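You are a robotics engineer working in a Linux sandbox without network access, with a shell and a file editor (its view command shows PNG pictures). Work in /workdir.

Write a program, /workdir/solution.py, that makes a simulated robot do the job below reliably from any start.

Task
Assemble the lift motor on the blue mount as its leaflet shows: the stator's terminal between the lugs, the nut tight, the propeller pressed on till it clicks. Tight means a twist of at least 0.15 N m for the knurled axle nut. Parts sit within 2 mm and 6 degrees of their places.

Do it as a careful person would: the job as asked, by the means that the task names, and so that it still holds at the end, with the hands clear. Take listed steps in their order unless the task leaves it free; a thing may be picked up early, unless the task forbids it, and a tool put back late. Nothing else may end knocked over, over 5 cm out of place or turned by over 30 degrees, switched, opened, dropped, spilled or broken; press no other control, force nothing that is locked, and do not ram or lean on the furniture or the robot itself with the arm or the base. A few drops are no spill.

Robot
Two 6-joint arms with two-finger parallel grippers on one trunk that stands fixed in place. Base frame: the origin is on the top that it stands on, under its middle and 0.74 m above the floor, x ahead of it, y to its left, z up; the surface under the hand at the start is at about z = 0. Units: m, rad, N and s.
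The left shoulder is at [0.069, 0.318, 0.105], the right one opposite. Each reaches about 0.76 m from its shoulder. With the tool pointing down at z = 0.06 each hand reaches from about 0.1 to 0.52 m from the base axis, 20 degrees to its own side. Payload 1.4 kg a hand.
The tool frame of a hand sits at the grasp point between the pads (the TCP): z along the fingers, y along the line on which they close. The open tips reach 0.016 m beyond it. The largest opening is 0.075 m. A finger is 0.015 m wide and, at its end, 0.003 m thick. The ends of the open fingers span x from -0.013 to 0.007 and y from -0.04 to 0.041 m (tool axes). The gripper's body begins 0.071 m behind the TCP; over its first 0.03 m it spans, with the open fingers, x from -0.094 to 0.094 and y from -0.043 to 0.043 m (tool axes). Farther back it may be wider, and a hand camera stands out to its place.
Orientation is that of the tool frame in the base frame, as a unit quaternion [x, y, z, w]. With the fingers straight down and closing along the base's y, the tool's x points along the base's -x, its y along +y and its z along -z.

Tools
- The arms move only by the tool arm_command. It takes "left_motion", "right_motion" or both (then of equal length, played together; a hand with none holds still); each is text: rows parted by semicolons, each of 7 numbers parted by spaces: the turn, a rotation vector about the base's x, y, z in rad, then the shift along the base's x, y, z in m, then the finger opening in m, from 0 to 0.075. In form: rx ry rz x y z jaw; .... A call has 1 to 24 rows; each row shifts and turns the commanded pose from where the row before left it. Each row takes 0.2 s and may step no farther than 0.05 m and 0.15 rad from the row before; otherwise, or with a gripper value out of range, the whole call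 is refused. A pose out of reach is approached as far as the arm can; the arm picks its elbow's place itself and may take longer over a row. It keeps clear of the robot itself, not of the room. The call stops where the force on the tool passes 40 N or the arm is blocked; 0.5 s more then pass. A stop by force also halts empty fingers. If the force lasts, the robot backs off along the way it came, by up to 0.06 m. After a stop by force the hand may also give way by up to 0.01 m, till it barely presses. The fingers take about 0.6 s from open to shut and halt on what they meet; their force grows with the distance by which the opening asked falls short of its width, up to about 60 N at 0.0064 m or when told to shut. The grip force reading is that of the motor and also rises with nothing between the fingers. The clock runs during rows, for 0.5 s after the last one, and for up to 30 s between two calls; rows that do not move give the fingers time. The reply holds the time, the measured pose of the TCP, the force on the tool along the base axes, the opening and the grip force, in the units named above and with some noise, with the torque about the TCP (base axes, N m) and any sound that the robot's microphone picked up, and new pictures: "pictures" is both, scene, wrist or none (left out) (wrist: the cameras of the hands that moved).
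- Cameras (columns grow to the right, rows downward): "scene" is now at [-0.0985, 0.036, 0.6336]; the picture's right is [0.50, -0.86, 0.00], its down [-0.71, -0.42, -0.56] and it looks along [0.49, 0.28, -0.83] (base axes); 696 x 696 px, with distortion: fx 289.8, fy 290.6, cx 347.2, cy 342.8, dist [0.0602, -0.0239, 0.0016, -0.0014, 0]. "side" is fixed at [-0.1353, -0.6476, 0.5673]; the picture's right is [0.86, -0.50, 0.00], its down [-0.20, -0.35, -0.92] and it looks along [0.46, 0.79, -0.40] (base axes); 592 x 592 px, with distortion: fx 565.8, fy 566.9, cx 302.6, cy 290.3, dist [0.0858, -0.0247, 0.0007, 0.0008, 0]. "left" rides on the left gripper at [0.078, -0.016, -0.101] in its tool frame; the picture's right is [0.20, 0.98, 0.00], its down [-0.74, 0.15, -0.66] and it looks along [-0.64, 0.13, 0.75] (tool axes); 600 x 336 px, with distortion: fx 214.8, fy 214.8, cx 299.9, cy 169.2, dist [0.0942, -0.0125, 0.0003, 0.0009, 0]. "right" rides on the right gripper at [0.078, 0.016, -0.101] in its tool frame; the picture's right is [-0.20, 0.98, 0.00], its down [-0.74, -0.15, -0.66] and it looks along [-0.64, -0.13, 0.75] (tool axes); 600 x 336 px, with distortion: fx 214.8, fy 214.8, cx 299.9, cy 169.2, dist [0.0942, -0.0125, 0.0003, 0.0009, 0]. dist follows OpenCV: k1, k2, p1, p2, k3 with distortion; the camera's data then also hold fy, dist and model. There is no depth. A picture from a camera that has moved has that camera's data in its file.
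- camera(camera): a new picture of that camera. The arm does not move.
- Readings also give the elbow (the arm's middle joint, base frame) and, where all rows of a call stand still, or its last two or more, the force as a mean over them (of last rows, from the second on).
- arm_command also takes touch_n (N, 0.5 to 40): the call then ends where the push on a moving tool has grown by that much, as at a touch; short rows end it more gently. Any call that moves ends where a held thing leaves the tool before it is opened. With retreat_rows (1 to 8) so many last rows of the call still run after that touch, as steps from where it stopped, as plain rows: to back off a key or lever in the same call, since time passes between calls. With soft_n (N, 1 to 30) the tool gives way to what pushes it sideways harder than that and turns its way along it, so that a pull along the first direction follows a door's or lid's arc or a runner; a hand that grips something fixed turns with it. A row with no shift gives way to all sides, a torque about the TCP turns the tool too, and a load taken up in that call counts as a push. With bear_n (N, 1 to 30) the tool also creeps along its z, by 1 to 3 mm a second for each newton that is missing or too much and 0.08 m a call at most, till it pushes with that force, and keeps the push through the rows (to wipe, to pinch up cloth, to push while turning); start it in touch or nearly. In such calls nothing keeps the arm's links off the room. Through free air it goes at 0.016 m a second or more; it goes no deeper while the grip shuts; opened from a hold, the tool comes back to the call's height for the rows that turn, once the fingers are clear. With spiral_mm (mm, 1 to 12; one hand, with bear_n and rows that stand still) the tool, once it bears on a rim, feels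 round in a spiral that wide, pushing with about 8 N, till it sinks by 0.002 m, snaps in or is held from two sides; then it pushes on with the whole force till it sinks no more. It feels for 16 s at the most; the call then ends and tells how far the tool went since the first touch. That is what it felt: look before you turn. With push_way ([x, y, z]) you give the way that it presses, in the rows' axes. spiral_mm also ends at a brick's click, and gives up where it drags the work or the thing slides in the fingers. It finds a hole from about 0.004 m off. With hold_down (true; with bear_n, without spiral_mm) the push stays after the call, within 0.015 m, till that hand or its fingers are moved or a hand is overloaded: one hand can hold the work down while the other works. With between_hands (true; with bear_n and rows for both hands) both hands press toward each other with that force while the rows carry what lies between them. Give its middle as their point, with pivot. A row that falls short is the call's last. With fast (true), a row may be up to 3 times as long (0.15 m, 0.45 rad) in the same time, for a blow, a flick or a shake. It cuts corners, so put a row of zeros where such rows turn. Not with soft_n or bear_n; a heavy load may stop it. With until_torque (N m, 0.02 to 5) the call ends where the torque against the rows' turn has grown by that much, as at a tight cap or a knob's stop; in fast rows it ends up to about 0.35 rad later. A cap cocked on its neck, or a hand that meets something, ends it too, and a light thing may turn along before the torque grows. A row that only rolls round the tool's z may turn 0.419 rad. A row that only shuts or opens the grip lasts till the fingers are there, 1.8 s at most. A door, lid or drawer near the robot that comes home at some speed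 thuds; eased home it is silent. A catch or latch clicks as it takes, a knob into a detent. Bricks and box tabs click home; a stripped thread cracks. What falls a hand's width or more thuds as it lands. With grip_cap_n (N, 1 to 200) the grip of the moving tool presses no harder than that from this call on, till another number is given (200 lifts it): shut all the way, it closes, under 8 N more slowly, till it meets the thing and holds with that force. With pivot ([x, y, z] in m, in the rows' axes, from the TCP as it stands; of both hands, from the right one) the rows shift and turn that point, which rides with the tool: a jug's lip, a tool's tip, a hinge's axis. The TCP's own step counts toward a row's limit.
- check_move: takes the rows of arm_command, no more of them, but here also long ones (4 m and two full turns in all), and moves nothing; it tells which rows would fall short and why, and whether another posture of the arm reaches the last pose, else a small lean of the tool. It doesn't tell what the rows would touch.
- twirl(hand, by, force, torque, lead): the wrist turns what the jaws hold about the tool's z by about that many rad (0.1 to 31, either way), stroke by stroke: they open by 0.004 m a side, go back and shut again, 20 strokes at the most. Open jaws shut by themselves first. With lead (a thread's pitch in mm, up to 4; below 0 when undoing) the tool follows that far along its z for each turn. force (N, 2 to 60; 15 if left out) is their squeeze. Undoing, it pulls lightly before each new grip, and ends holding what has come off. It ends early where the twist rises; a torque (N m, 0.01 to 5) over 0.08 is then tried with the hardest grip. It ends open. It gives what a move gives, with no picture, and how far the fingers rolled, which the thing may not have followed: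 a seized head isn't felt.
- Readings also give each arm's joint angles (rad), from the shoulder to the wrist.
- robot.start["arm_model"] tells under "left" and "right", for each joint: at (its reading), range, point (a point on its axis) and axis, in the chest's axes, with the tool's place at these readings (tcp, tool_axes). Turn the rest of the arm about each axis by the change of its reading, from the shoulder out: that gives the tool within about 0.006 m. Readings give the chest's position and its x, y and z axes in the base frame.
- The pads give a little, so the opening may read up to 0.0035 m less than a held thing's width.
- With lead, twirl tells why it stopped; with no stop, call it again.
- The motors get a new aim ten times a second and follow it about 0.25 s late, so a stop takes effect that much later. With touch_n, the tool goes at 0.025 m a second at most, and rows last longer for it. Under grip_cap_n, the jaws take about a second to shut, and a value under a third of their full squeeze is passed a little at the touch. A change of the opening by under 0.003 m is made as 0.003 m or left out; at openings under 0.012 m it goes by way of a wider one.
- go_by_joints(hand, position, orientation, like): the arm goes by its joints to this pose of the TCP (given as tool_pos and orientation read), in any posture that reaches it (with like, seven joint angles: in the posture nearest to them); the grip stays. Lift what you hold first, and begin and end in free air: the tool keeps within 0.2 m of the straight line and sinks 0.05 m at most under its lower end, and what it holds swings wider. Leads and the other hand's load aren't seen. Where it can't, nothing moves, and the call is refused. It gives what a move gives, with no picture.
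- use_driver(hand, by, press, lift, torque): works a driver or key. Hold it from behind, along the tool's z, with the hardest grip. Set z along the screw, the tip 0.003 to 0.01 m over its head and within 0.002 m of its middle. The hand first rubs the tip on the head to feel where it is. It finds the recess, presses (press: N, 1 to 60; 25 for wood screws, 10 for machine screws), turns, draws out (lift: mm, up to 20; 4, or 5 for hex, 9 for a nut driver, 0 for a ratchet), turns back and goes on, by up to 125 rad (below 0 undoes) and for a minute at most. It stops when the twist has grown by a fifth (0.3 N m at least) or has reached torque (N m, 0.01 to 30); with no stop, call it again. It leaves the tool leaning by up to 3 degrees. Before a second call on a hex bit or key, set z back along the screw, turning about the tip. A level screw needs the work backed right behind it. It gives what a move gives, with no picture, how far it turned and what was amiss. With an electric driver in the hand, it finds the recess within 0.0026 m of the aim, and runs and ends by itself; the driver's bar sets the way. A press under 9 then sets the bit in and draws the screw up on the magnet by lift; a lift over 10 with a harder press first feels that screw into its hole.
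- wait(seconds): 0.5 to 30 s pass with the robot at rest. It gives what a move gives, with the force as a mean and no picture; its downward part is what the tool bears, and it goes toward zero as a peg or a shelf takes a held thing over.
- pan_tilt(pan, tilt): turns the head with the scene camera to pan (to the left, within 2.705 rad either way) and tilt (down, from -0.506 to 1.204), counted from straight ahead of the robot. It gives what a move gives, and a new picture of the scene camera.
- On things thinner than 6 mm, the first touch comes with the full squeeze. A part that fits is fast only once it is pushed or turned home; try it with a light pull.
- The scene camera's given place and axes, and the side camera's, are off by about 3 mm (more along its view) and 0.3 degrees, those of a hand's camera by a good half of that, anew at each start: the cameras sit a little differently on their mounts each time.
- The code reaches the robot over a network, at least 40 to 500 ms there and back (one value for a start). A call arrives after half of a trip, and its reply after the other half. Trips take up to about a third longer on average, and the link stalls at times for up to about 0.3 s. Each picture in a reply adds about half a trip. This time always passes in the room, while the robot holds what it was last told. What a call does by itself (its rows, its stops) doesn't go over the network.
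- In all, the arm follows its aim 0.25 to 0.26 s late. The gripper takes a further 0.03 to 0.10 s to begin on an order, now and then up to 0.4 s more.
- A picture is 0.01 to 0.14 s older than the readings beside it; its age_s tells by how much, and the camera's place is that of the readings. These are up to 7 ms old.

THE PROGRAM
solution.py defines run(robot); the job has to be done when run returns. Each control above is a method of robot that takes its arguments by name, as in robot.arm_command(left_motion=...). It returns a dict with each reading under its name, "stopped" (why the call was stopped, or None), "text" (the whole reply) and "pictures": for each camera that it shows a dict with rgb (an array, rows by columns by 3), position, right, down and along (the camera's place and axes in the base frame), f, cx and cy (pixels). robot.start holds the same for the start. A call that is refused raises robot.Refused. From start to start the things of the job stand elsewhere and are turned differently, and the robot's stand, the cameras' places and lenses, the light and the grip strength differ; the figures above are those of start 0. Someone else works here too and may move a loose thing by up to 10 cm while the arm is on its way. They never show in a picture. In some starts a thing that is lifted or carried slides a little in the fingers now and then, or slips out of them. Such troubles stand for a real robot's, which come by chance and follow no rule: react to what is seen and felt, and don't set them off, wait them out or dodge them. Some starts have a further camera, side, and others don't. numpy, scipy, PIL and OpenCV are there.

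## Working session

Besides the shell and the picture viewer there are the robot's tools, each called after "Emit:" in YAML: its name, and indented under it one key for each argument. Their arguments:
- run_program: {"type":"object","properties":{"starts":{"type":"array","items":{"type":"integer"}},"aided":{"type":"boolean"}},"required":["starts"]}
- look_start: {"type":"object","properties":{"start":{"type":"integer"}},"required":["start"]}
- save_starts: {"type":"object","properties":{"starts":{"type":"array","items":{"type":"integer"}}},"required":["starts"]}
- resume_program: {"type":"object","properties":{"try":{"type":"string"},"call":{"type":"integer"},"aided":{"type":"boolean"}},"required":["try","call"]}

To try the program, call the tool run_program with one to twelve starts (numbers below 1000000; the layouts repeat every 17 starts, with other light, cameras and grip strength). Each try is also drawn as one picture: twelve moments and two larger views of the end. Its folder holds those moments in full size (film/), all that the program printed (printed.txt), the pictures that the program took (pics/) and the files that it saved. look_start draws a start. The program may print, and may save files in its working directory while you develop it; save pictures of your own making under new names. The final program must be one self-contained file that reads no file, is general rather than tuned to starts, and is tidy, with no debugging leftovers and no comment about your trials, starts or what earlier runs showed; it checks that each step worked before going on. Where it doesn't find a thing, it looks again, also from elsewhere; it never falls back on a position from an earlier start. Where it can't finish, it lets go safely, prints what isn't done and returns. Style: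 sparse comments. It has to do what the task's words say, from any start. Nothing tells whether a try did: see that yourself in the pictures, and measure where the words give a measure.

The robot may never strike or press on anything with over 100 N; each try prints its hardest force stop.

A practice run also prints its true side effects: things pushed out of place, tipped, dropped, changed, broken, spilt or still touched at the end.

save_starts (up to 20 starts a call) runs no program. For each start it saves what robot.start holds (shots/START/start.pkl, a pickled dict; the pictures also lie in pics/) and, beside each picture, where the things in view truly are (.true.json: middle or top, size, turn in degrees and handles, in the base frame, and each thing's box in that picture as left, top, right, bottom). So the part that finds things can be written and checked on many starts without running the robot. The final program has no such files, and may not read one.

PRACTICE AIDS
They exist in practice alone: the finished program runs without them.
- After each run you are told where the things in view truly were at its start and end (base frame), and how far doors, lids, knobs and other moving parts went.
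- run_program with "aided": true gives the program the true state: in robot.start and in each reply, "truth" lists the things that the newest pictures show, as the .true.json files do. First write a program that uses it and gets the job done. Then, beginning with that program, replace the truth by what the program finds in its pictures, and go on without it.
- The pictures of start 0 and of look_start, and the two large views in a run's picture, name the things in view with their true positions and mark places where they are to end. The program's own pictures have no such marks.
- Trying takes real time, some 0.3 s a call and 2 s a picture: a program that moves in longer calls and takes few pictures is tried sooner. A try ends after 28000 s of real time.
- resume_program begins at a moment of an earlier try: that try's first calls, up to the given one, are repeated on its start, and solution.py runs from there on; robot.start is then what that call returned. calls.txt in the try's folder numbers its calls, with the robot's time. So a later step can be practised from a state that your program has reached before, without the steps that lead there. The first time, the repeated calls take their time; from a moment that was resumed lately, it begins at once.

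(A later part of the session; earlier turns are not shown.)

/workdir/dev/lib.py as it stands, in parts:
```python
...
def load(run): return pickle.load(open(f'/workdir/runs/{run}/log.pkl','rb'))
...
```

```bash
cd /workdir; cat dev/e6.py dev/x6.py dev/e7.py
```

```text
def mount_xy(robot):
    v=View(robot.start['pictures']['scene']); hsv=cv2.cvtColor(v.rgb,cv2.COLOR_RGB2HSV)
    m=((hsv[...,0]>90)&(hsv[...,0]<110)&(hsv[...,1]>150)&(hsv[...,2]>70)).astype(np.uint8)
    n,lab,st,c=cv2.connectedComponentsWithStats(cv2.morphologyEx(m,cv2.MORPH_CLOSE,np.ones((5,5))))
    for k in range(1,n):
        if st[k,4]>150:
            y,x=np.nonzero(lab==k); P=v.ground(np.c_[x,y],0.006); r=cv2.minAreaRect((P[:,:2]*1000).astype(np.float32))
            if 0.1<P[:,0].mean()<0.6 and min(r[1])>80: return np.r_[np.array(r[0])/1000,0]
mm=lambda v:(np.asarray(v)*1000).round(1)
def calibrate(A,m):
    a=A.outward(m.centre); V=[]
    for roll,pitch in ((0,0.05),(1.2,0.1),(-1.2,0.1),(0,0.3)):
        TAG[0]='mount'; A.move(m.centre+[0,0,0.12]+flat(a+roll)*0.015,attitude(a+roll,pitch),rest=2); V.append(A.look())
    seat_camera(A,V)
    for v in V:
        v.t,v.R=A.eye(v.q); n=len(A.sightings)
        if m.track(v,0.015 if n<1 else 0.005,0.08 if n<1 else 0.02): A.learn(v,m.tip,v.weight)
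    print('cal',mm(A.errors),mm(A.lens_shift))
def tr(name,near):
    T=truth(LOG[-1]['r'],name)
    if not T: return None
    t=min(T,key=lambda t:norm(np.array(t['centre'])-near)); return t['centre'],t['foot_top_z'],t['tilt'],t['yaw']
def upright(axis):
    w=np.cross(UP,axis); return rot(w/max(norm(w),1e-9)*np.arcsin(norm(w)))
def pick(A,S,name,top,pitch,depth,heading=None,way=None):
    h=A.outward(top) if heading is None else heading; R=attitude(h,pitch); ax=UP
    def tcp(top): return top-ax*(depth-0.004)-R@np.array([0.001,0,0.012])
    TAG[0]=name+'_hover'; A.jaw=min(2*S.radius+0.024,OPEN)
    p0,R0=A.pose(); A.move([*p0[:2],0.125],R0); A.move([*tcp(top)[:2],0.115],R); A.move(tcp(top)+UP*(depth+0.012),R,rest=2)
    z=top[2]; sz=0.0003 if S in (SPACER,NUT) else 0.006
    v=A.look(); top,ax,share=S.fit(v,top,UP,[0.01,0.01,sz],0.15 if S is BELL else 0.01,15); print('hover',mm(top),mm(ax),share,tr(name,top))
    R=upright(ax)@R
    if S in (BEARING,STATOR):
        v.t=v.t+UP*(z-top[2]); top[2]=z; A.learn(v,top,np.array([[0,0,1500.,0,0,0]])); v.t,v.R=A.eye(v.q)
        top,ax,share=S.fit(v,top,UP,[0.01,0.01,sz],0.01,15); print('hover',mm(top),share,mm(A.errors))
    A.move(tcp(top),R,step=0.01,rest=2); TAG[0]=name+'_at'
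    for i in range(4):
        v=A.look(); top,ax,share=S.fit(v,top,ax,[0.003,0.003,min(sz,0.002)],0.02,6); p,_=A.tool(v); e=tcp(top)-p
        print(' at',mm(top),round(share,2),mm(e))
        if norm(e[:2])<0.0015 and abs(e[2])<0.002: break
        A.nudge(p,e)
    p,Rt=A.pose(); H=dict(top=Rt.T@(top-p),ax=Rt.T@ax,way=None if way is None else Rt.T@flat(way))
    A.grip(0); print('grip',A.gap,A.reading('grip_force'),mm(A.pose()[0]-p)); TAG[0]=name+'_grip'
    inhand(A,S,A.look(),H); print(tr(name,top))
    p,Rt=A.pose(); A.move(p+UP*0.025,Rt,step=0.008,rest=1); TAG[0]=name+'_lift'
    inhand(A,S,A.look(),H); print(tr(name,top))
    return H
def inhand(A,S,v,H):
    p,R=A.tool(v); top,ax,share=S.fit(v,p+R@H['top'],R@H['ax'],[0.01]*3,0.1,6); h2,a2=R.T@(top-p),R.T@ax
    top,ax,share=S.fit(v,p+R@H['top'],R@H['ax'],R@np.diag([0.002,0.001,0.0005])**2@R.T,0.02,6); h1,a1=R.T@(top-p),R.T@ax
    x=''
    if S is STATOR:
        g=bearing_of(R@H['way']); a=tooth_bearing(v,top,ax,g); x=(np.degrees([g,a]).round(1),terminal_bearing(v,top,ax)); H['way']=R.T@flat(a)
    print('  inhand',mm(h1),mm(a1[:2]),'free',mm(h2),mm(a2[:2]),round(share,2),x)
    H['top'],H['ax']=h1,a1
def level(h,H,way=None):
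    R=attitude(h,0); R=upright(R@H['ax']).T@R
    return R if way is None else rot(UP*(way-bearing_of(R@H['way'])))@R
def insert(A,S,name,m,H,entry,seat,way=None,clear=0.088,miss=np.zeros(3),release=True):
    h=A.outward(m.centre); R=level(h,H,way); foot=lambda:H['top']-H['ax']*S.height
    tip=m.centre+UP*entry
    p0,R0=A.pose(); TAG[0]=name+'_carry'; A.move([*p0[:2],clear-(R@foot())[2]],R0); A.move(m.centre+UP*clear-R@foot(),R); TAG[0]=name+'_over'
    if entry<0.065:
        v=A.look(); ok=m.track(v,0.004,0.015); inhand(A,S,v,H); R=level(h,H,way); p,Rt=A.tool(v); print(' high',ok,v.support,mm(p+Rt@foot()-tip))
    A.move(tip+UP*0.006-R@foot(),R,step=0.01,rest=2)
    for attempt in range(3):
        for i in range(5):
            v=A.look(); ok=m.track(v,0.004,0.015); inhand(A,S,v,H)
            p,Rt=A.tool(v); e=tip+UP*0.005+miss-(p+Rt@foot()); yaw=0 if way is None else wrap(way-bearing_of(Rt@H['way']))
            print(' over',ok,v.support,mm(e),'axis',mm((Rt@H['ax'])[:2]),'yaw',mm(yaw),'model',mm(p-A.pose()[0]),tr(name,tip))
            if norm(e[:2])<0.0007 and abs(e[2])<0.003 and abs(yaw)<0.025: break
            if abs(yaw)>0.025: A.move(tip+UP*0.005-level(h,H,way)@foot(),level(h,H,way),rest=2)
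            elif abs(e[2])<0.003: A.nudge(p+Rt@foot(),e*[1,1,0],(3,4))
            else: A.nudge(p+Rt@foot(),e)
        TAG[0]=name+'_enter'; off=p-A.pose()[0]
        def where():
            p,Rt=A.pose(); return p+off+Rt@foot()
        q0=A.q.copy(); goal=A.q.copy(); J=A.chain.jacobian(A.q); 
        for k in range(4):
            goal[1]+=-0.004/J[2,1]; A.follow([goal.copy()],free=False); print('  enter',mm(where()-tip),A.reading('ft_force'),mm(A.q-goal))
            if where()[2]<max(entry-0.004,seat+0.001): break
        v=A.look(); ok=m.track(v,0.004,0.015); inhand(A,S,v,H)
        p,Rt=A.tool(v); e=p+Rt@foot()-tip; print(' in',ok,v.support,mm(e),mm((Rt@H['ax'])[:2]),tr(name,tip)); off=p-A.pose()[0]
        if not release: return True
        if e[2]<-0.003: break
        ray=p+Rt@H['top']-v.t; H['top']=H['top']-Rt.T@ray/ray[2]*e[2]; A.follow([q0],rest=2,free=False); miss=0*miss
    else: return False
    TAG[0]=name+'_down'
    if e[2]+entry>seat+0.004:
        R=level(h,H,way); A.move(m.centre+UP*(seat+0.002)-R@foot()-off,R,step=0.006,free=False,rest=2); print('  down',mm(where()-m.centre),A.reading('ft_force'))
        v=A.look(); ok=m.track(v,0.004,0.015); inhand(A,S,v,H)
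        p,Rt=A.tool(v); print(' down',ok,v.support,mm(p+Rt@foot()-m.centre),mm((Rt@H['ax'])[:2]),tr(name,tip))
    A.grip(2*S.radius+0.012); TAG[0]=name+'_free'
    p,Rt=A.pose(); A.move([*p[:2],0.11],Rt,step=0.015); v=A.look(); print(' released',tr(name,tip))
    return True
def run(robot):
  robot=Spy(robot)
  try:
    m=Mount(mount_xy(robot),0); print(m.centre)
    A=Arm(robot,'left')
    calibrate(A,m)
    def where(name,k=0):
        t=truth(robot.start,name)[k]; return np.r_[t['centre'][:2],t['foot_top_z'][1]],np.radians(t['yaw'])
    for S,name,k,depth,seat,miss in ((BEARING,'ball',0,0.009,0.035,[0,0.0015,0]),(SPACER,'spacer',0,0.010,0.042,[0,0,0]),(BEARING,'ball',1,0.009,0.052,[0.002,0,0])):
        H=pick(A,S,name,where(name,k)[0],0.05,depth)
        if not insert(A,S,name,m,H,m.TIP,seat,miss=np.array(miss)): return
    top,yaw=where('stator'); way=yaw-np.pi/2; top-=flat(way)*0.008
    k=min(range(12),key=lambda k:max(abs(wrap(way+k*np.pi/6-A.outward(top))),abs(wrap(np.pi+k*np.pi/6-A.outward(m.centre)))))
    H=pick(A,STATOR,'stator',top,0.05,0.014,way+k*np.pi/6,way)
    if not insert(A,STATOR,'stator',m,H,0.0365,0.030,np.pi,clear=0.082): return
    H=pick(A,BELL,'bell',where('bell')[0],0.05,0.020)
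    if not insert(A,BELL,'bell',m,H,0.058,0.033,clear=0.082): return
    H=pick(A,NUT,'nut',where('nut')[0],0.0,0.014)
    insert(A,NUT,'nut',m,H,m.TIP,0.06,release=False); TAG[0]='twirl'
    for i in range(4):
        r=robot.twirl(hand='left',by=12,force=20,torque=0.25,lead=1.25); A.reply=r; print(r['text']); A.command=A.q; A.jaw=A.gap; A.look(); print(tr('nut',m.tip),mm(A.pose()[0]-m.centre))
    A.grip(0.05); p,Rt=A.pose(); A.move([*p[:2],0.125],Rt,step=0.015); A.look()
  finally: dump(robot)
def mount_xy(robot):
    v=View(robot.start['pictures']['scene']); hsv=cv2.cvtColor(v.rgb,cv2.COLOR_RGB2HSV)
    m=((hsv[...,0]>90)&(hsv[...,0]<110)&(hsv[...,1]>150)&(hsv[...,2]>70)).astype(np.uint8)
    n,lab,st,c=cv2.connectedComponentsWithStats(cv2.morphologyEx(m,cv2.MORPH_CLOSE,np.ones((5,5))))
    for k in range(1,n):
        if st[k,4]>150:
            y,x=np.nonzero(lab==k); P=v.ground(np.c_[x,y],0.006); r=cv2.minAreaRect((P[:,:2]*1000).astype(np.float32))
            if 0.1<P[:,0].mean()<0.6 and min(r[1])>80: return np.r_[np.array(r[0])/1000,0]
mm=lambda v:(np.asarray(v)*1000).round(1)
def calibrate(A,m):
    a=A.outward(m.centre); V=[]
    for roll,pitch in ((0,0.05),(1.2,0.1),(-1.2,0.1),(0,0.3)):
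        TAG[0]='mount'; A.move(m.centre+[0,0,0.12]+flat(a+roll)*0.015,attitude(a+roll,pitch),rest=2); V.append(A.look())
    seat_camera(A,V)
    for v in V:
        v.t,v.R=A.eye(v.q); n=len(A.sightings)
        if m.track(v,0.015 if n<1 else 0.005,0.08 if n<1 else 0.02): A.learn(v,m.tip,v.weight)
    print('cal',mm(A.errors),mm(A.lens_shift))
def tr(name,near):
    T=truth(LOG[-1]['r'],name)
    if not T: return None
    t=min(T,key=lambda t:norm(np.array(t['centre'])-near)); return t['centre'],t['foot_top_z'],t['tilt'],t['yaw']
def upright(axis):
    w=np.cross(UP,axis); return rot(w/max(norm(w),1e-9)*np.arcsin(norm(w)))
def pick(A,S,name,top,pitch,depth,heading=None,way=None):
    h=A.outward(top) if heading is None else heading; R=attitude(h,pitch); ax=UP
    def tcp(top): return top-ax*(depth-0.004)-R@np.array([0.001,0,0.012])
    TAG[0]=name+'_hover'; A.jaw=min(2*S.radius+0.024,OPEN)
    p0,R0=A.pose(); A.move([*p0[:2],0.125],R0); A.move([*tcp(top)[:2],0.115],R); A.move(tcp(top)+UP*(depth+0.012),R,rest=2)
    z=top[2]; sz=0.0003 if S in (SPACER,NUT) else 0.006
    v=A.look(); top,ax,share=S.fit(v,top,UP,[0.01,0.01,sz],0.15 if S is BELL else 0.01,15); print('hover',mm(top),mm(ax),share,tr(name,top))
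    R=upright(ax)@R
    if S in (BEARING,STATOR):
        v.t=v.t+UP*(z-top[2]); top[2]=z; A.learn(v,top,np.array([[0,0,1500.,0,0,0]])); v.t,v.R=A.eye(v.q)
        top,ax,share=S.fit(v,top,UP,[0.01,0.01,sz],0.01,15); print('hover',mm(top),share,mm(A.errors))
    A.move(tcp(top),R,step=0.01,rest=2); TAG[0]=name+'_at'
    for i in range(4):
        v=A.look(); top,ax,share=S.fit(v,top,ax,[0.003,0.003,min(sz,0.002)],0.02,6); p,_=A.tool(v); e=tcp(top)-p
        print(' at',mm(top),round(share,2),mm(e))
        if norm(e[:2])<0.0015 and abs(e[2])<0.002: break
        A.nudge(p,e)
    p,Rt=A.pose(); H=dict(top=Rt.T@(top-p),ax=Rt.T@ax,way=None if way is None else Rt.T@flat(way))
    A.grip(0); print('grip',A.gap,A.reading('grip_force'),mm(A.pose()[0]-p)); TAG[0]=name+'_grip'
    inhand(A,S,A.look(),H); print(tr(name,top))
    p,Rt=A.pose(); A.move(p+UP*0.025,Rt,step=0.008,rest=1); TAG[0]=name+'_lift'
    inhand(A,S,A.look(),H); print(tr(name,top))
    return H
def inhand(A,S,v,H):
    p,R=A.tool(v); top,ax,share=S.fit(v,p+R@H['top'],R@H['ax'],[0.01]*3,0.1,6); h2,a2=R.T@(top-p),R.T@ax
    top,ax,share=S.fit(v,p+R@H['top'],R@H['ax'],R@np.diag([0.002,0.001,0.0005])**2@R.T,0.02,6); h1,a1=R.T@(top-p),R.T@ax
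    x=''
    if S is STATOR:
        g=bearing_of(R@H['way']); a=tooth_bearing(v,top,ax,g); x=(np.degrees([g,a]).round(1),terminal_bearing(v,top,ax)); H['way']=R.T@flat(a)
    print('  inhand',mm(h1),mm(a1[:2]),'free',mm(h2),mm(a2[:2]),round(share,2),x)
    H['top'],H['ax']=h1,a1
def level(h,H,way=None):
    R=attitude(h,0); R=upright(R@H['ax']).T@R
    return R if way is None else rot(UP*(way-bearing_of(R@H['way'])))@R
def insert(A,S,name,m,H,entry,seat,way=None,clear=0.088,miss=np.zeros(3),release=True):
    h=A.outward(m.centre); R=level(h,H,way); foot=lambda:H['top']-H['ax']*S.height
    tip=m.centre+UP*entry
    p0,R0=A.pose(); TAG[0]=name+'_carry'; A.move([*p0[:2],clear-(R@foot())[2]],R0); A.move(m.centre+UP*clear-R@foot(),R); TAG[0]=name+'_over'
    if entry<0.065:
        v=A.look(); ok=m.track(v,0.004,0.015); inhand(A,S,v,H); R=level(h,H,way); p,Rt=A.tool(v); print(' high',ok,v.support,mm(p+Rt@foot()-tip))
    A.move(tip+UP*0.006-R@foot(),R,step=0.01,rest=2)
    for attempt in range(3):
        for i in range(5):
            v=A.look(); ok=m.track(v,0.004,0.015); inhand(A,S,v,H)
            p,Rt=A.tool(v); e=tip+UP*0.005+miss-(p+Rt@foot()); yaw=0 if way is None else wrap(way-bearing_of(Rt@H['way']))
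            print(' over',ok,v.support,mm(e),'axis',mm((Rt@H['ax'])[:2]),'yaw',mm(yaw),'model',mm(p-A.pose()[0]),tr(name,tip))
            if norm(e[:2])<0.0007 and abs(e[2])<0.003 and abs(yaw)<0.025: break
            if abs(yaw)>0.025: A.move(tip+UP*0.005-level(h,H,way)@foot(),level(h,H,way),rest=2)
            elif abs(e[2])<0.003: A.nudge(p+Rt@foot(),e*[1,1,0],(3,4))
            else: A.nudge(p+Rt@foot(),e)
        TAG[0]=name+'_enter'; off=p-A.pose()[0]
        def where():
            p,Rt=A.pose(); return p+off+Rt@foot()
        q0=A.q.copy(); goal=A.q.copy(); J=A.chain.jacobian(A.q); 
        for k in range(4):
            goal[1]+=-0.004/J[2,1]; A.follow([goal.copy()],free=False); print('  enter',mm(where()-tip),A.reading('ft_force'),mm(A.q-goal))
            if where()[2]<max(entry-0.004,seat+0.001): break
        v=A.look(); ok=m.track(v,0.004,0.015); inhand(A,S,v,H)
        p,Rt=A.tool(v); e=p+Rt@foot()-tip; print(' in',ok,v.support,mm(e),mm((Rt@H['ax'])[:2]),tr(name,tip)); off=p-A.pose()[0]
        if not release: return True
        if e[2]<-0.003: break
        ray=p+Rt@H['top']-v.t; H['top']=H['top']-Rt.T@ray/ray[2]*e[2]; A.follow([q0],rest=2,free=False); miss=0*miss
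    else: return False
    TAG[0]=name+'_down'
    if e[2]+entry>seat+0.004:
        R=level(h,H,way); A.move(m.centre+UP*(seat+0.002)-R@foot()-off,R,step=0.006,free=False,rest=2); print('  down',mm(where()-m.centre),A.reading('ft_force'))
        v=A.look(); ok=m.track(v,0.004,0.015); inhand(A,S,v,H)
        p,Rt=A.tool(v); print(' down',ok,v.support,mm(p+Rt@foot()-m.centre),mm((Rt@H['ax'])[:2]),tr(name,tip))
    A.grip(2*S.radius+0.012); TAG[0]=name+'_free'
    p,Rt=A.pose(); A.move([*p[:2],0.11],Rt,step=0.015); v=A.look(); print(' released',tr(name,tip))
    return True
def run(robot):
  robot=Spy(robot); print('arm_model' in robot.start, list(robot.start['pictures']))
  try:
    now=robot.start; robot.start=pickle.load(open('/workdir/dev/start8_0.pkl','rb'))
    m=Mount(mount_xy(robot),0); A=Arm(robot,'left'); A.reply=now; A.command=A.q
    A.move(A.pose()[0],A.pose()[1]); calibrate(A,m)
    t=truth(robot.start,'propeller')[0]; top=np.r_[t['centre'][:2],0.04]; way=np.radians(t['yaw']+90)
    H=pick(A,PROPELLER,'propeller',top,0.05,0.034,way+0.5,way)
    insert(A,PROPELLER,'propeller',m,H,0.079,0.06,way=0.0,clear=0.095,release=False)
    TAG[0]='press'; R=level(0,H,0.0); foot=H['top']-H['ax']*0.04
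    for z in (0.062,0.055,0.05,0.045,0.04,0.035,0.03):
        A.move(m.centre+UP*z-R@foot,R,step=0.005,free=False,rest=2); p,Rt=A.pose(); print(z,mm(p+Rt@foot-m.centre),mm((Rt@H['ax'])[:2]),A.reading('ft_force')); A.look(); print(tr('propeller',m.tip))
        if 'click' in A.reply['text']: break
    A.move(p,Rt,free=False); A.grip(0.06); A.move(p+UP*0.05,Rt); A.look(); print(tr('propeller',m.tip))
  finally: dump(robot)
```

View /workdir/start0/pics/000_scene.png

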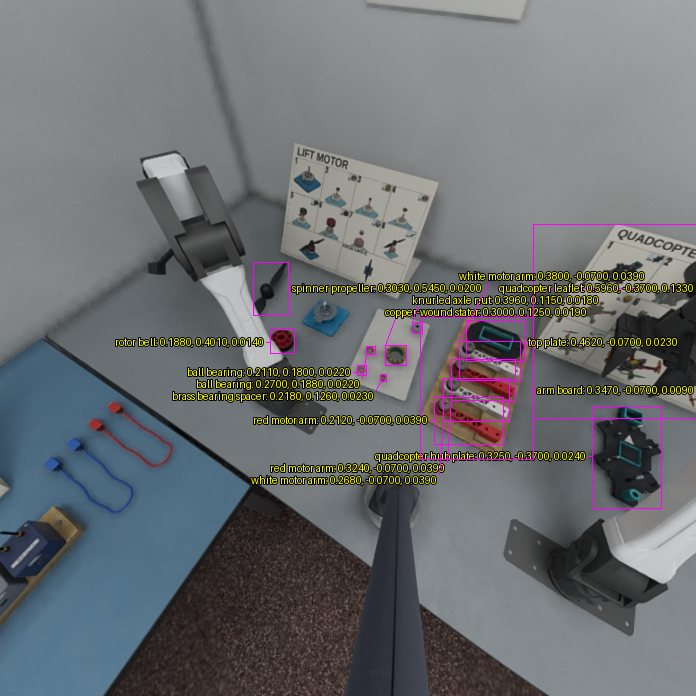

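```bash
cd /workdir; cat dev/mont.py; ls runs runs/008_start0 shots/1 shots/1/pics; cat runs/008_start0/printed.txt | head -150
```

```text
import pickle,sys,numpy as np,cv2
def pics(run,tag=None):
    L=pickle.load(open(f'/workdir/runs/{run}/log.pkl','rb'))
    return [e for e in L if 'cam' in e and (tag is None or e['tag'] in tag)]
def im(e): return e['r']['pictures'][e['cam']]
def sheet(ims,cols,path='/workdir/pics/a.png'):
    h=max(i.shape[0] for i in ims); w=max(i.shape[1] for i in ims); rows=(len(ims)+cols-1)//cols
    W=np.zeros((rows*h,cols*w,3),np.uint8)
    for j,i in enumerate(ims): W[j//cols*h:j//cols*h+i.shape[0],j%cols*w:j%cols*w+i.shape[1]]=i
    cv2.imwrite(path,W[...,::-1])
def crop(rgb,c=(300,150),s=(100,100),k=2):
    a=cv2.getRectSubPix(np.ascontiguousarray(rgb),(2*s[0],2*s[1]),(float(c[0]),float(c[1])))
    return cv2.resize(a[::-1,::-1],None,fx=k,fy=k,interpolation=cv2.INTER_CUBIC)
runs:
002_start1
003_start1
004_start1
005_start3
006_start2
006_start8
007_start8
008_start0
009_start0

runs/008_start0:
calls.txt
film
film.png
log.pkl
pics
printed.txt
solution.py

shots/1:
pics
start.pkl

shots/1/pics:
000_left.json
000_left.png
000_left.true.json
000_right.json
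000_right.png
000_right.true.json
000_scene.json
000_scene.png
000_scene.true.json
000_side.json
000_side.png
000_side.true.json
[0.3146 0.3467 0.    ]
cal [  1.1 -27.4  19.7  20.7  -5.8  10.6   0.5   0.7   4.2   7.3  -1.8   0.3] [ 3.2  1.4 -0.9]
hover [208.2 179.4  23.6] [   0.    -0.1 1000. ] 1.0 ([0.211, 0.18, 0.022], [0.018, 0.025], 0, 98.0)
hover [207.3 179.4  24.2] 1.0 [  0.9 -24.3  29.2   5.2  -5.9  10.5   1.1   1.3   4.4   6.6  -2.    4.7]
 at [206.9 179.   24.5] 1.0 [1.2 0.6 1. ]
grip 0.0203 60.3 [-0.2 -0.3  0. ]
  inhand [0.1 0.5 6. ] [-48.1  -7.4] free [0.6 0.4 5.3] [-58.1 -31.7] 0.98 
([0.21, 0.18, 0.022], [0.018, 0.026], 2, 96.0)
  inhand [0.1 0.4 5.9] [-46.  -10.2] free [0.4 0.4 5.6] [-47.6 -25.9] 0.98 
([0.212, 0.178, 0.048], [0.044, 0.052], 2, 96.0)
  inhand [-0.1  0.6  5.9] [-44.7  -9.4] free [-0.2  0.6  6. ] [-37.3  -5.7] 0.96 
 over True 148 [0.6 0.3 3.5] axis [10.8 -0.5] yaw 0 model [ 0.7  0.7 -0.4] ([0.316, 0.351, 0.076], [0.073, 0.08], 1, 146.0)
  inhand [-0.   0.5  5.9] [-45.5  -7.8] free [0.  0.5 5.8] [-46.7   1.4] 1.0 
 over True 148 [ 0.3  0.1 -0.6] axis [-5.7 -6.4] yaw 0 model [ 0.3  1.3 -0.5] ([0.316, 0.351, 0.08], [0.077, 0.084], 0, 146.0)
  enter [-1.   1.2  1.4] [-0.9  0.5  0.2] [ 0.   0.5  1.  -1.   0.   0. ]
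  enter [-0.3  1.4 -1.2] [-4.3 -0.5 -0.2] [ 0.  2. -6.  2.  0.  0.]
  enter [-0.7  0.5 -5.5] [0.6 0.1 1.1] [ 0.  -0.5 -2.  -3.  -5.  -2. ]
  inhand [-0.1  0.5  5.9] [-42.3  -7.3] free [0.2 0.5 5.6] [-29.6  -1.9] 1.0 
 in True 146 [ 0.4  0.6 -5.1] [33.8  6.6] ([0.317, 0.35, 0.07], [0.066, 0.074], 2, 146.0)
  down [ 0.7  0.4 41.7] [1.7 0.3 3.2]
  inhand [0.1 0.6 5.9] [-41.6  -6.3] free [0.3 0.5 5.5] [-39.1   0.7] 0.73 
 down True 139 [ 0.3  0.3 40.7] [5.6 1.4] ([0.317, 0.35, 0.045], [0.042, 0.049], 1, 145.0)
 released ([0.317, 0.35, 0.039], [0.035, 0.042], 0, 144.0)
hover [215.8 126.   28. ] [   0.2    0.3 1000. ] 0.7857142857142857 ([0.218, 0.126, 0.023], [0.018, 0.028], 0, 98.0)
 at [215.5 125.4  28. ] 0.79 [-0.7 -1.2  1.3]
grip 0.0121 59.7 [-1.  -0.9  0. ]
  inhand [ 0.7 -1.   4.7] [-49.4   4.9] free [-1.3  1.1  7.7] [-46.9   6.5] 0.21 
([0.218, 0.126, 0.023], [0.018, 0.028], 1, 104.0)
  inhand [ 0.9 -0.6  4.7] [-49.7   3.9] free [-3.5  1.8 11.1] [-38.4   8.4] 0.25 
([0.22, 0.125, 0.049], [0.044, 0.054], 1, 105.0)
  inhand [1.  0.2 4.7] [-49.6   2.5] free [-1.7  1.   8.3] [-49.4 -12.9] 0.57 
 over True 153 [0.5 0.7 2.6] axis [16.1  6.3] yaw 0 model [ 1.2  1.2 -0.1] ([0.316, 0.35, 0.079], [0.074, 0.084], 0, 164.0)
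  inhand [0.9 0.3 4.8] [-49.1   2.8] free [-1.7  1.   8.3] [-46.2   8.5] 0.61 
 over True 153 [-0.2  0.6  2.9] axis [13.1  6.1] yaw 0 model [ 1.3 -0.4 -0.3] ([0.317, 0.35, 0.078], [0.073, 0.083], 0, 164.0)
  enter [-0.1 -0.8 -0.5] [-1.  -0.5  1. ] [-1.  -5.5  0.   0.  -2.   0. ]
  enter [-0.5 -0.3 -5. ] [-1.7 -1.7  0.1] [-3.  -2.9  0.  -2.  -2.   0. ]
  inhand [0.9 0.3 4.8] [-48.8   3.1] free [-1.8  1.   8.4] [-41.6  11.5] 0.57 
 in True 150 [-0.1 -0.4 -5. ] [35.8 11.6] ([0.317, 0.35, 0.071], [0.066, 0.077], 2, 164.0)
  down [ 0.5 -0.3 45.7] [ 3.7  0.6 -0.2]
  inhand [0.3 0.1 4.8] [-48.5   3.9] free [ 2.9  1.9 10. ] [-48.8 -12.2] 0.29 
 down True 144 [ 1.  -0.  45.3] [-8.6  4.5] ([0.317, 0.35, 0.051], [0.046, 0.057], 1, 164.0)
 released ([0.317, 0.35, 0.047], [0.042, 0.052], 0, 164.0)
hover [266.7 187.   24.6] [  -0.1    0.1 1000. ] 1.0 ([0.271, 0.188, 0.022], [0.018, 0.025], 0, 98.0)
hover [266.4 187.2  24.8] 1.0 [  0.9 -24.5  33.3   1.1  -6.   10.4   1.    1.4   4.4   6.7  -2.    5.8]
 at [266.2 187.3  24.9] 1.0 [1.  0.  1.2]
grip 0.0206 60.2 [-0.8  0.  -0.4]
  inhand [-0.4  0.6  6.2] [-41.4   1.4] free [-0.3  0.6  6. ] [-32.8   3.4] 0.96 
([0.271, 0.188, 0.022], [0.018, 0.025], 0, 98.0)
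  inhand [-0.4  0.6  6.1] [-40.2   1.9] free [-0.2  0.6  5.9] [-34.7   7.2] 0.98 
([0.273, 0.187, 0.049], [0.045, 0.053], 1, 98.0)
  inhand [-0.4  0.6  6.1] [-39.2   1.6] free [-0.7  0.6  6.4] [-31.8  -0.8] 1.0 
 over True 149 [ 2.1  0.9 -1. ] axis [0.3 3.4] yaw 0 model [ 0.4  1.  -0.9] ([0.316, 0.349, 0.081], [0.077, 0.085], 1, 136.0)
  inhand [-0.5  0.6  6.2] [-38.4   2.6] free [-0.7  0.6  6.5] [-30.9   7.4] 1.0 
 over True 151 [ 0.3  0.6 -0.8] axis [-8.7  2.2] yaw 0 model [ 0.2 -0.4 -0.9] ([0.318, 0.349, 0.08], [0.077, 0.084], 1, 136.0)
  enter [ 0.3 -0.4 -0.1] [-1.2 -0.4  0.2] [-2.   6.6  2.   0.   0.   0. ]
  enter [ 2.7 -0.4 -1.7] [-3.2 -1.3 -1.1] [ 0.   6.2 -8.   0.   0.   0. ]
  enter [ 2.4  0.  -2.9] [ 1.4 -0.5  6.3] [-2.  -5.2 -8.   0.   0.   0. ]
  enter [ 2.1 -0.2 -3.4] [0.3 0.1 8.8] [ -2.  -21.5  -6.   -1.   -1.   -1. ]
  inhand [-0.5  0.6  6.2] [-37.4   3.7] free [-0.8  0.6  6.6] [-27.9  12.6] 1.0 
 in True 149 [ 3.9  0.  -2.1] [22.6 11.3] ([0.32, 0.35, 0.073], [0.069, 0.077], 2, 136.0)
  inhand [1.  0.3 4.1] [-42.9   5.3] free [-0.3  0.5  6. ] [-36.    9.2] 0.98 
 over True 148 [ 2.   1.4 -1.4] axis [2.1 8.5] yaw 0 model [ 1.6  0.  -0.6] ([0.316, 0.349, 0.079], [0.075, 0.083], 1, 136.0)
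  inhand [1.  0.3 4.2] [-46.7   6.3] free [-0.5  0.6  6.2] [-31.3   8.3] 0.98 
 over True 150 [ 1.6  0.3 -1.1] axis [7.6 2.5] yaw 0 model [ 1.  -0.7 -0.7] ([0.316, 0.35, 0.079], [0.075, 0.083], 1, 136.0)
  inhand [0.9 0.3 4.3] [-49.5   6.9] free [-0.5  0.6  6.2] [-34.1   5.7] 0.98 
 over True 150 [ 0.4 -0.1 -1. ] axis [1.7 2.6] yaw 0 model [ 1.  -0.6 -0.5] ([0.317, 0.35, 0.079], [0.075, 0.082], 1, 136.0)
  enter [-1.3 -0.1  0.4] [-1.7 -0.3 -1. ] [ 0.   5.5  2.  -2.   0.   0. ]
  enter [-0.5  0.3 -1.1] [-3.3 -1.5 -1.5] [-1.   2.1 -5.   1.   0.   0. ]
  enter [-1.6 -0.6 -7.7] [ 0.7 -1.   1.4] [ 0.   6.6  2.  -6.  -2.   1. ]
  inhand [0.9 0.3 4.3] [-50.1   8.7] free [-0.3  0.6  5.9] [-26.2  18.7] 0.98 
 in True 145 [-0.9 -0.2 -7.5] [55.1 16.2] ([0.317, 0.35, 0.066], [0.061, 0.07], 3, 136.0)
  down [-0.4 -0.1 53.7] [ 3.1 -1.   0.6]
  inhand [0.9 0.4 4.4] [-49.3   8.6] free [-0.1  0.5  5.7] [-29.7   4.4] 0.81 
 down True 143 [-0.7 -0.  53.2] [5.8 7.4] ([0.317, 0.35, 0.056], [0.052, 0.06], 1, 136.0)
 released ([0.317, 0.35, 0.056], [0.052, 0.059], 0, 136.0)
hover [289.  126.6  32. ] [   0.     1.2 1000. ] 0.8207547169811321 ([0.3, 0.125, 0.019], [0.008, 0.03], 0, 79.0)
hover [289.3 125.2  31.2] 0.8207547169811321 [  0.6 -23.9  17.   14.1  -6.3  10.2   2.1   1.1   4.9   5.6  -2.2   2.4]
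 at [288.4 124.4  31.1] 0.75 [ 1.3 -1.4  1.4]
 at [288.8 124.1  31.2] 0.72 [ 0.2  1.8 -1.2]
 at [288.6 125.1  30.9] 0.75 [-0.8 -0.6 -1.5]
grip 0.049 59.8 [-0.   0.8  0. ]
  inhand [-0.4  0.5  3.5] [-33.4  10.7] free [-0.7  0.5  3.9] [-26.3   7.6] 0.66 (array([-10.9, -11.4]), np.float64(6.137928872658768))
([0.301, 0.125, 0.019], [0.008, 0.03], 0, 78.0)
  inhand [-0.4  0.5  3.6] [-35.6   9.4] free [-0.7  0.6  4. ] [-33.    7.3] 0.52 (array([-11.7, -11.7]), np.float64(6.131923438673411))
([0.3, 0.123, 0.043], [0.032, 0.055], 0, 78.0)
  inhand [-0.3  0.6  3.6] [-39.8  11.1] free [-0.5  0.6  3.9] [-42.1  11.2] 0.74 (array([179. , 178.6]), np.float64(3.1590459461097367))
 high True 137 [-1.6 -3.1 43.3]
  inhand [-0.3  0.5  3.7] [-37.8   9.7] free [-0.3  0.5  3.7] [-34.8   8.7] 0.97 (array([180. , 179.7]), np.float64(3.1939525311496233))
 over True 108 [ 0.8 -0.   1.4] axis [15.8 -5.9] yaw 4.4 model [ 1.2 -0.4  0.3] ([0.308, 0.35, 0.051], [0.039, 0.062], 1, -90.0)
  inhand [-0.3  0.5  3.6] [-36.7  10.2] free [-0.2  0.5  3.6] [-36.5  10.9] 0.94 (array([179.7, 179.7]), np.float64(3.1939525311496233))
 over True 100 [-0.7 -0.2  1.8] axis [ 2.8 -6.9] yaw 5.3 model [ 0.4 -0.2 -0.1] ([0.31, 0.35, 0.05], [0.039, 0.061], 1, -90.0)
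  inhand [-0.3  0.5  3.7] [-36.9   9.8] free [-0.3  0.5  3.8] [-35.6   9.1] 0.95 (array([179.8, 179.9]), np.float64(3.1939525311496233))
 over True 106 [0.2 0.1 2.8] axis [ 9.9 -2.8] yaw 2.6 model [ 1.4  0.1 -0.2] ([0.309, 0.35, 0.049], [0.038, 0.061], 1, -90.0)
  enter [-1.  -0.9 -1.3] [-1.2 -0.8  0.3] [ 2.  -1.7  0.   0.   0.   1. ]
  enter [-1.7 -0.6 -5.5] [-1.  -0.7  0.8] [ 0.  -2.4  2.  -5.   0.  -2. ]
  inhand [-0.4  0.5  3.6] [-31.    6.7] free [-0.4  0.5  3.6] [-27.3   4.2] 0.89 (array([179.8, 179.8]), np.float64(3.181485893635378))
 in True 103 [-0.8  0.  -5.4] [38.3 -1.2] ([0.309, 0.35, 0.042], [0.03, 0.055], 2, -90.0)
 released ([0.309, 0.35, 0.041], [0.03, 0.052], 0, -90.0)
hover [185.7 398.3  25.6] [   0.3   -4.7 1000. ] 0.9791666666666666 ([0.188, 0.401, 0.014], [0.0, 0.028], 0, 139.0)
   ! 128 arm_command ["left hand out of reach, approached as far as the arm can: row 2 (row 2: the arm would meet the robot's body; short by 0.005 m and 0.0 rad)"]
 at [186.2 398.   25.8] 0.97 [ -0.3  -2.4 -20.7]
 at [186.  396.7  26.7] 0.93 [ 0.6 -0.7  3.7]
 at [185.1 396.1  27.3] 0.97 [-1.4 -0.4  1.3]
grip 0.0563 59.9 [0.8 0.1 1.1]
  inhand [ 1.9  0.6 -5.1] [57.6 -9.5] free [ 2.1  0.6 -5.3] [53.9 -8.2] 0.92 
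([0.189, 0.401, 0.016], [0.001, 0.03], 0, 139.0)
  inhand [ 2.   0.6 -5.1] [55.7 -7.8] free [ 2.   0.6 -5.1] [54.7 -5.9] 0.94 
([0.189, 0.401, 0.041], [0.026, 0.056], 1, 138.0)
  inhand [ 2.   0.6 -5.1] [ 52.8 -11.5] free [ 1.9  0.6 -5. ] [ 52.3 -13.7] 0.9 
 high True 107 [ 2.3 -5.4 21.6]
  inhand [ 1.9  0.5 -5.1] [ 50.  -15.3] free [ 2.   0.4 -5.4] [ 45.4 -17.4] 0.89 
 over True 98 [-0.7  3.9  2.1] axis [ 14.5 -12.1] yaw 0 model [ 1.6 -0.8 -0.2] ([0.317, 0.346, 0.077], [0.063, 0.092], 0, 111.0)
  inhand [ 1.9  0.5 -5.1] [ 48.4 -15.2] free [ 2.   0.5 -5.3] [ 45.8 -14.8] 0.9 
 over True 98 [ 0.3 -0.8  2. ] axis [ 20.2 -35.5] yaw 0 model [ 1.4 -0.5 -0.2] ([0.316, 0.35, 0.077], [0.062, 0.092], 2, 111.0)
  inhand [ 1.9  0.5 -5.2] [ 48.2 -16.1] free [ 2.   0.5 -5.3] [ 46.7 -16.3] 0.88 
 over True 96 [-0.6  0.1  2.1] axis [ 17.  -30.3] yaw 0 model [ 1.3 -0.  -0.1] ([0.317, 0.349, 0.077], [0.062, 0.092], 1, 111.0)
  enter [-0.6 -0.7 -0. ] [-0.4 -0.4 -0.1] [ 0.  -4.4  1.   1.  -2.   0. ]
  enter [ 0.   0.2 -3.9] [-2.8 -0.6 -0.6] [-1.  -4.8  0.  -4.   1.   0. ]
  enter [-1.3 -1.5 -7.2] [-1.2  0.4 -0.4] [ 2.  -7.2  1.  -2.  -2.   3. ]
  inhand [ 2.   0.6 -5.2] [ 48.4 -15. ] free [ 1.9  0.6 -5.1] [ 49. -14.] 0.85 
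 in True 89 [-0.2 -0.3 -7.6] [ 55.1 -22.7] ([0.317, 0.349, 0.067], [0.05, 0.083], 3, 111.0)
  down [ 0.6  1.2 35. ] [3.6 0.9 0.7]
  inhand [ 1.6  0.6 -5.1] [ 42.3 -13.7] free [ 1.6  0.6 -5. ] [ 40.2 -12.1] 0.71 
 down True 85 [ 0.5 -0.  34.6] [-8.7 -7.5] ([0.316, 0.35, 0.051], [0.036, 0.066], 1, 111.0)
 released ([0.316, 0.35, 0.051], [0.036, 0.065], 0, 111.0)
hover [392.4 110.9  27. ] [  -0.1    0.  1000. ] 0.7777777777777778 ([0.397, 0.115, 0.018], [0.008, 0.027], 0, 98.0)
 at [392.2 111.4  27. ] 0.72 [ 0.1 -0.7  3.2]
 at [392.8 111.5  27. ] 0.78 [ 2.  -0.   0.1]
 at [393.9 111.6  27. ] 0.89 [ 1.2 -0.6 -0.8]
grip 0.0244 59.1 [ 1.5 -0.1  0.3]
  inhand [-0.5  0.5  3. ] [3.9 5.6] free [0.6 0.5 1.6] [18.1 11.4] 0.5 
([0.398, 0.115, 0.018], [0.008, 0.027], 1, 97.0)
  inhand [-0.5  0.6  3. ] [4.  5.5] free [-0.4  1.1  2.9] [4.  5.4] 0.17 
([0.4, 0.114, 0.043], [0.033, 0.052], 1, 97.0)
  inhand [-0.4  0.8  3. ] [5.2 5.3] free [1.2 0.5 0.8] [16.1  1.4] 0.78 
 over True 91 [0.6 1.4 0.5] axis [ 6.1 -2. ] yaw 0 model [ 0.8 -0.4  0.1] ([0.316, 0.348, 0.085], [0.075, 0.095], 1, 136.0)
  inhand [-0.3  0.8  3. ] [6.3 5.2] free [1.3 0.5 0.8] [16.1  2.7] 0.78 
 over True 90 [0.2 0.3 0.7] axis [ 0.4 -5.4] yaw 0 model [ 0.8 -0.6 -0. ] ([0.317, 0.349, 0.085], [0.075, 0.094], 1, 136.0)
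  enter [-0.3 -1.   1.1] [-0.4  0.5  0.9] [ 4.  -4.6  1.  -2.   2.   0. ]
  enter [-1.4 -1.  -3.5] [-3.7 -0.2 -2.7] [ 2.  -0.1  0.   0.   0.   0. ]
  enter [-1.5 -0.7 -3.7] [-3.7 -0.9  1.7] [  0.  -13.7  -2.    2.   -1.    0. ]
  enter [-0.7  0.3 -4.4] [-0.8 -1.3  8.3] [ -1.  -28.2  -2.   -2.    2.    0. ]
  inhand [0.1 0.9 3. ] [6.8 5.2] free [2.  0.3 0.5] [8.3 9.3] 0.72 
 in True 90 [-0.5  0.2 -3.6] [33.8 -3.6] ([0.317, 0.35, 0.077], [0.067, 0.086], 0, 135.0)
   ! 181 twirl ['fingers rolled: 12.008', 'strokes: 6']
clock: 236.2
left_tool_pos: [0.3117, 0.3535, 0.085]
left_orientation: [-0.543, 0.839, 0.024, -0.028]
left_ft_force: [-2.5, -0.7, -1.2]
left_mean force: [-2.46, -0.96, -1.33]
```

```bash
cd /workdir; cat > /tmp/lay.py <<'E'
import json,glob,numpy as np
for k in range(17):
    T={}
    for f in glob.glob(f'/workdir/shots/{k}/pics/*.true.json'):
        for t in json.load(open(f))['things']:
            T[(t['name'],tuple(t['centre']))]=t
    print('L',k)
    o=''
    for (n,c),t in sorted(T.items()):
        if any(w in n for w in ('motor arm','top plate')): continue
        o+=f" {n.split()[-1] if 'leaf' not in n else n}({c[0]*1000:.0f},{c[1]*1000:.0f},{c[2]*1000:.0f} y{t.get('yaw')} t{t.get('tilt')})"
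    print(o)
print(json.dumps(json.load(open('/workdir/shots/1/pics/000_scene.true.json')))[:2500])
E
python /tmp/lay.py
```

```text
L 0
 board(347,-70,9 y-90.0 t0) bearing(211,180,22 y98.0 t0) bearing(270,188,22 y98.0 t0) spacer(218,126,23 y98.0 t0) stator(300,125,19 y79.0 t0) controller(412,-615,16 y-90.0 t0) nut(396,115,18 y98.0 t0) plate(325,-370,24 y-90.0 t0) quadcopter leaflet(596,-370,133 y-90.0 t0) bell(188,401,14 y139.0 t0) propeller(303,545,20 y-76.0 t0)
L 1
 board(397,-370,9 y-90.0 t0) bearing(235,-82,22 y69.0 t0) bearing(292,-103,22 y69.0 t0) spacer(216,-134,23 y69.0 t0) stator(280,-181,19 y-111.0 t0) nut(363,-202,18 y-50.0 t0) lift motor leaflet(612,5,133 y-92.0 t0) board(304,-156,12 y-111.0 t0) plate(375,-670,24 y-90.0 t0) bell(434,-67,14 y-126.0 t0) propeller(348,217,20 y49.0 t0)
L 2
 board(347,-120,9 y-90.0 t0) bearing(206,204,22 y62.0 t0) bearing(259,176,22 y62.0 t0) spacer(181,156,23 y62.0 t0) stator(248,108,19 y60.0 t0) nut(352,89,18 y-149.0 t0) lift motor leaflet(579,343,133 y-88.0 t0) board(265,123,12 y-118.0 t0) plate(325,-420,24 y-90.0 t0) quadcopter leaflet(596,-420,133 y-90.0 t0) bell(113,40,14 y-107.0 t0) propeller(318,389,20 y54.0 t0)
L 3
 board(397,-370,9 y-90.0 t0) bearing(307,-85,22 y93.0 t0) bearing(367,-83,22 y93.0 t0) spacer(310,-140,23 y93.0 t0) stator(388,-159,19 y-87.0 t0) nut(486,-167,18 y93.0 t0) lift motor leaflet(640,13,133 y-91.0 t0) board(399,-126,12 y-87.0 t0) plate(375,-670,24 y-90.0 t0) bell(194,-111,14 y-178.0 t0) propeller(241,139,20 y-66.0 t0)
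L 4
 board(397,-370,9 y-90.0 t0) bearing(259,-103,22 y95.0 t0) bearing(318,-97,22 y95.0 t0) spacer(264,-158,23 y95.0 t0) stator(359,-187,19 y96.0 t0) nut(420,-163,18 y6.0 t0) lift motor leaflet(640,38,133 y-90.0 t0) board(352,-139,12 y-85.0 t0) plate(375,-670,24 y-90.0 t0) bell(493,-141,19 y-3.0 t10) propeller(427,141,20 y-151.0 t0)
L 5
 board(297,-120,9 y-90.0 t0) bearing(130,178,22 y75.0 t0) bearing(188,163,22 y75.0 t0) spacer(116,125,23 y75.0 t0) stator(174,83,19 y160.0 t0) nut(301,56,18 y-24.0 t0) lift motor leaflet(527,217,133 y-91.0 t0) board(205,111,12 y-105.0 t0) plate(275,-420,24 y-90.0 t0) quadcopter leaflet(546,-420,133 y-90.0 t0) bell(322,175,19 y40.0 t11) propeller(269,403,20 y-119.0 t0)
L 6
 board(397,-370,9 y-90.0 t0) bearing(307,-91,22 y84.0 t0) bearing(367,-98,22 y84.0 t0) spacer(302,-146,23 y84.0 t0) stator(376,-176,19 y-96.0 t0) nut(472,-199,18 y84.0 t0) lift motor leaflet(643,25,133 y-89.0 t0) board(392,-146,12 y-96.0 t0) plate(375,-670,24 y-90.0 t0) bell(263,-204,20 y118.0 t13) propeller(337,224,20 y-55.0 t0)
L 7
 board(347,-120,9 y-90.0 t0) bearing(192,167,22 y85.0 t0) bearing(252,162,22 y85.0 t0) spacer(188,112,23 y85.0 t0) stator(263,84,19 y-95.0 t0) nut(375,52,18 y105.0 t0) lift motor leaflet(565,244,133 y-98.0 t0) board(278,115,12 y-95.0 t0) plate(325,-420,24 y-90.0 t0) quadcopter leaflet(596,-420,133 y-90.0 t0) bell(324,237,18 y147.0 t9) propeller(225,443,20 y-6.0 t0)
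L 8
 board(397,-370,9 y-90.0 t0) bearing(301,-105,22 y104.0 t0) bearing(359,-91,22 y104.0 t0) spacer(314,-159,23 y104.0 t0) stator(394,-161,19 y-76.0 t0) nut(492,-149,18 y104.0 t0) lift motor leaflet(646,50,133 y-90.0 t0) board(399,-127,12 y-76.0 t0) plate(375,-670,24 y-90.0 t0) bell(212,-3,14 y10.0 t0) propeller(319,183,20 y132.0 t0)
L 9
 board(297,-170,9 y-90.0 t0) bearing(123,118,22 y98.0 t0) bearing(183,126,22 y98.0 t0) spacer(130,64,23 y98.0 t0) stator(210,52,19 y-82.0 t0) nut(308,52,18 y98.0 t0) lift motor leaflet(544,234,133 y-90.0 t0) plate(275,-470,24 y-90.0 t0) quadcopter leaflet(546,-470,133 y-90.0 t0) bell(140,-12,20 y-81.0 t12) propeller(282,323,21 y-74.0 t2)
L 10
 board(397,-370,9 y-90.0 t0) bearing(314,-105,22 y91.0 t0) bearing(374,-105,22 y91.0 t0) spacer(314,-160,23 y91.0 t0) stator(392,-182,19 y-89.0 t0) nut(483,-158,18 y80.0 t0) lift motor leaflet(646,50,133 y-90.0 t0) board(404,-150,12 y-89.0 t0) plate(375,-670,24 y-90.0 t0) bell(101,-23,14 y128.0 t0) propeller(367,176,20 y-15.0 t0)
L 11
 board(297,-70,9 y-90.0 t0) bearing(199,206,22 y95.0 t0) bearing(259,211,22 y95.0 t0) spacer(204,151,23 y95.0 t0) stator(282,136,19 y-85.0 t0) nut(380,154,18 y-167.0 t0) lift motor leaflet(542,330,133 y-92.0 t0) board(293,169,12 y-85.0 t0) plate(275,-370,24 y-90.0 t0) quadcopter leaflet(546,-370,133 y-90.0 t0) bell(185,86,21 y-152.0 t14) propeller(260,468,20 y131.0 t0)
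L 12
 board(397,-370,9 y-90.0 t0) bearing(202,-22,22 y66.0 t0) bearing(257,-46,22 y66.0 t0) spacer(180,-72,23 y66.0 t0) stator(270,-152,19 y-171.0 t0) nut(352,-159,18 y-110.0 t0) lift motor leaflet(630,-32,133 y-87.0 t0) board(266,-99,12 y-114.0 t0) plate(375,-670,24 y-90.0 t0) bell(386,-65,21 y3.0 t15) propeller(372,173,20 y160.0 t1)
L 13
 board(347,-420,9 y-90.0 t0) bearing(273,-97,22 y72.0 t0) bearing(330,-115,22 y72.0 t0) spacer(256,-150,23 y72.0 t0) stator(354,-213,19 y151.0 t0) nut(412,-236,18 y72.0 t0) lift motor leaflet(596,0,133 y-90.0 t0) board(345,-167,12 y-108.0 t0) plate(325,-720,24 y-90.0 t0) bell(101,-148,14 y122.0 t0) propeller(263,176,20 y82.0 t0)
L 14
 board(397,-370,9 y-90.0 t0) bearing(182,-76,22 y92.0 t0) bearing(242,-74,22 y92.0 t0) spacer(184,-131,23 y92.0 t0) stator(262,-150,19 y-88.0 t0) nut(348,-116,18 y61.0 t0) lift motor leaflet(647,163,133 y-91.0 t0) board(273,-118,12 y-88.0 t0) plate(375,-670,24 y-90.0 t0) bell(509,-137,14 y-65.0 t0) propeller(322,200,20 y120.0 t0)
L 15
 board(397,-370,9 y-90.0 t0) bearing(291,-95,22 y95.0 t0) bearing(351,-90,22 y95.0 t0) spacer(296,-150,23 y95.0 t0) stator(375,-165,19 y-85.0 t0) nut(479,-149,18 y161.0 t0) lift motor leaflet(637,19,133 y-89.0 t0) board(385,-132,12 y-85.0 t0) plate(375,-670,24 y-90.0 t0) bell(115,-103,14 y-39.0 t0) propeller(315,205,20 y-110.0 t0)
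L 16
 board(297,-20,9 y-90.0 t0) bearing(165,244,22 y85.0 t0) bearing(225,239,22 y85.0 t0) spacer(161,189,23 y85.0 t0) battery(422,-562,21 y-90.0 t0) stator(236,161,19 y-95.0 t0) controller(362,-565,16 y-90.0 t0) nut(332,140,18 y85.0 t0) lift motor leaflet(539,375,133 y-90.0 t0) board(251,192,12 y-95.0 t0) plate(275,-320,24 y-90.0 t0) quadcopter leaflet(546,-320,133 y-90.0 t0) bell(338,398,18 y-59.0 t7) propeller(220,511,20 y-98.0 t0)
{"time_s": 0.0, "things": [{"name": "ball bearing", "centre": [0.235, -0.082, 0.022], "size": [0.022, 0.022, 0.007], "yaw": 69.0, "tilt": 0, "foot_top_z": [0.018, 0.025], "box": [410, 381, 422, 392]}, {"name": "ball bearing", "centre": [0.292, -0.103, 0.022], "size": [0.022, 0.022, 0.007], "yaw": 69.0, "tilt": 0, "foot_top_z": [0.018, 0.025], "box": [422, 359, 432, 369]}, {"name": "brass bearing spacer", "centre": [0.216, -0.134, 0.023], "size": [0.014, 0.014, 0.01], "yaw": 69.0, "tilt": 0, "foot_top_z": [0.018, 0.028], "box": [439, 394, 447, 403]}, {"name": "copper-wound stator", "centre": [0.28, -0.181, 0.019], "size": [0.05, 0.066, 0.022], "yaw": -111.0, "tilt": 0, "foot_top_z": [0.008, 0.03], "box": [453, 358, 480, 390]}, {"name": "rotor bell", "centre": [0.434, -0.067, 0.014], "size": [0.058, 0.058, 0.028], "yaw": -126.0, "tilt": 0, "foot_top_z": [0.0, 0.028], "box": [398, 301, 424, 326]}, {"name": "knurled axle nut", "centre": [0.363, -0.202, 0.018], "size": [0.026, 0.026, 0.019], "yaw": -50.0, "tilt": 0, "foot_top_z": [0.008, 0.027], "box": [465, 336, 479, 349]}, {"name": "spinner propeller", "centre": [0.348, 0.217, 0.02], "size": [0.038, 0.28, 0.04], "yaw": 49.0, "tilt": 0, "foot_top_z": [0.0, 0.04], "box": [232, 298, 334, 365]}, {"name": "red motor arm", "centre": [0.374, -0.37, 0.039], "size": [0.136, 0.032, 0.062], "yaw": 90.0,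 "tilt": 0, "foot_top_z": [0.008, 0.07], "box": [521, 328, 594, 355]}, {"name": "white motor arm", "centre": [0.43, -0.37, 0.039], "size": [0.136, 0.032, 0.062], "yaw": 90.0, "tilt": 0, "foot_top_z": [0.008, 0.07], "box": [518, 308, 586, 333]}, {"name": "white motor arm", "centre": [0.318, -0.37, 0.039], "size": [0.136, 0.032, 0.062], "yaw": 90.0, "tilt": 0, "foot_top_z": [0.008, 0.07], "box": [525, 351, 599, 378]}, {"name": "arm board", "centre": [0.397, -0.37, 0.009], "size": [0.17, 0.33, 0.018], "yaw": -90.0, "tilt": 0, "foot_top_z": [0.0, 0.019], "box": [499, 284, 595, 414]}, {"name": "top plate", "centre": [0.512, -0.37, 0.023], "size": [0.092, 0.136, 0.014], "yaw": 0.0, "tilt": 0, "foot_top_z": [0.016, 0.03], "box": [510, 283, 573, 316]}, {"name": "red motor arm", "centre": [0.262, -0.37, 0.039], "size": [0.136, 0.032, 0.062], "yaw": 90.0, "tilt": 0, "foot_top_z": [0.008, 0.07], "box": [530, 375, 588, 399]}, {"name": "motor parts board", "centre": [0.304, -0.156, 0.012], "size": [0.15, 0.24, 0.024], "yaw": -111.0, "tilt": 0, "foot_top_z": [0.0, 0.024], "box": [396, 315, 500, 431]}, {"name": "lift motor leaflet", "ce
```

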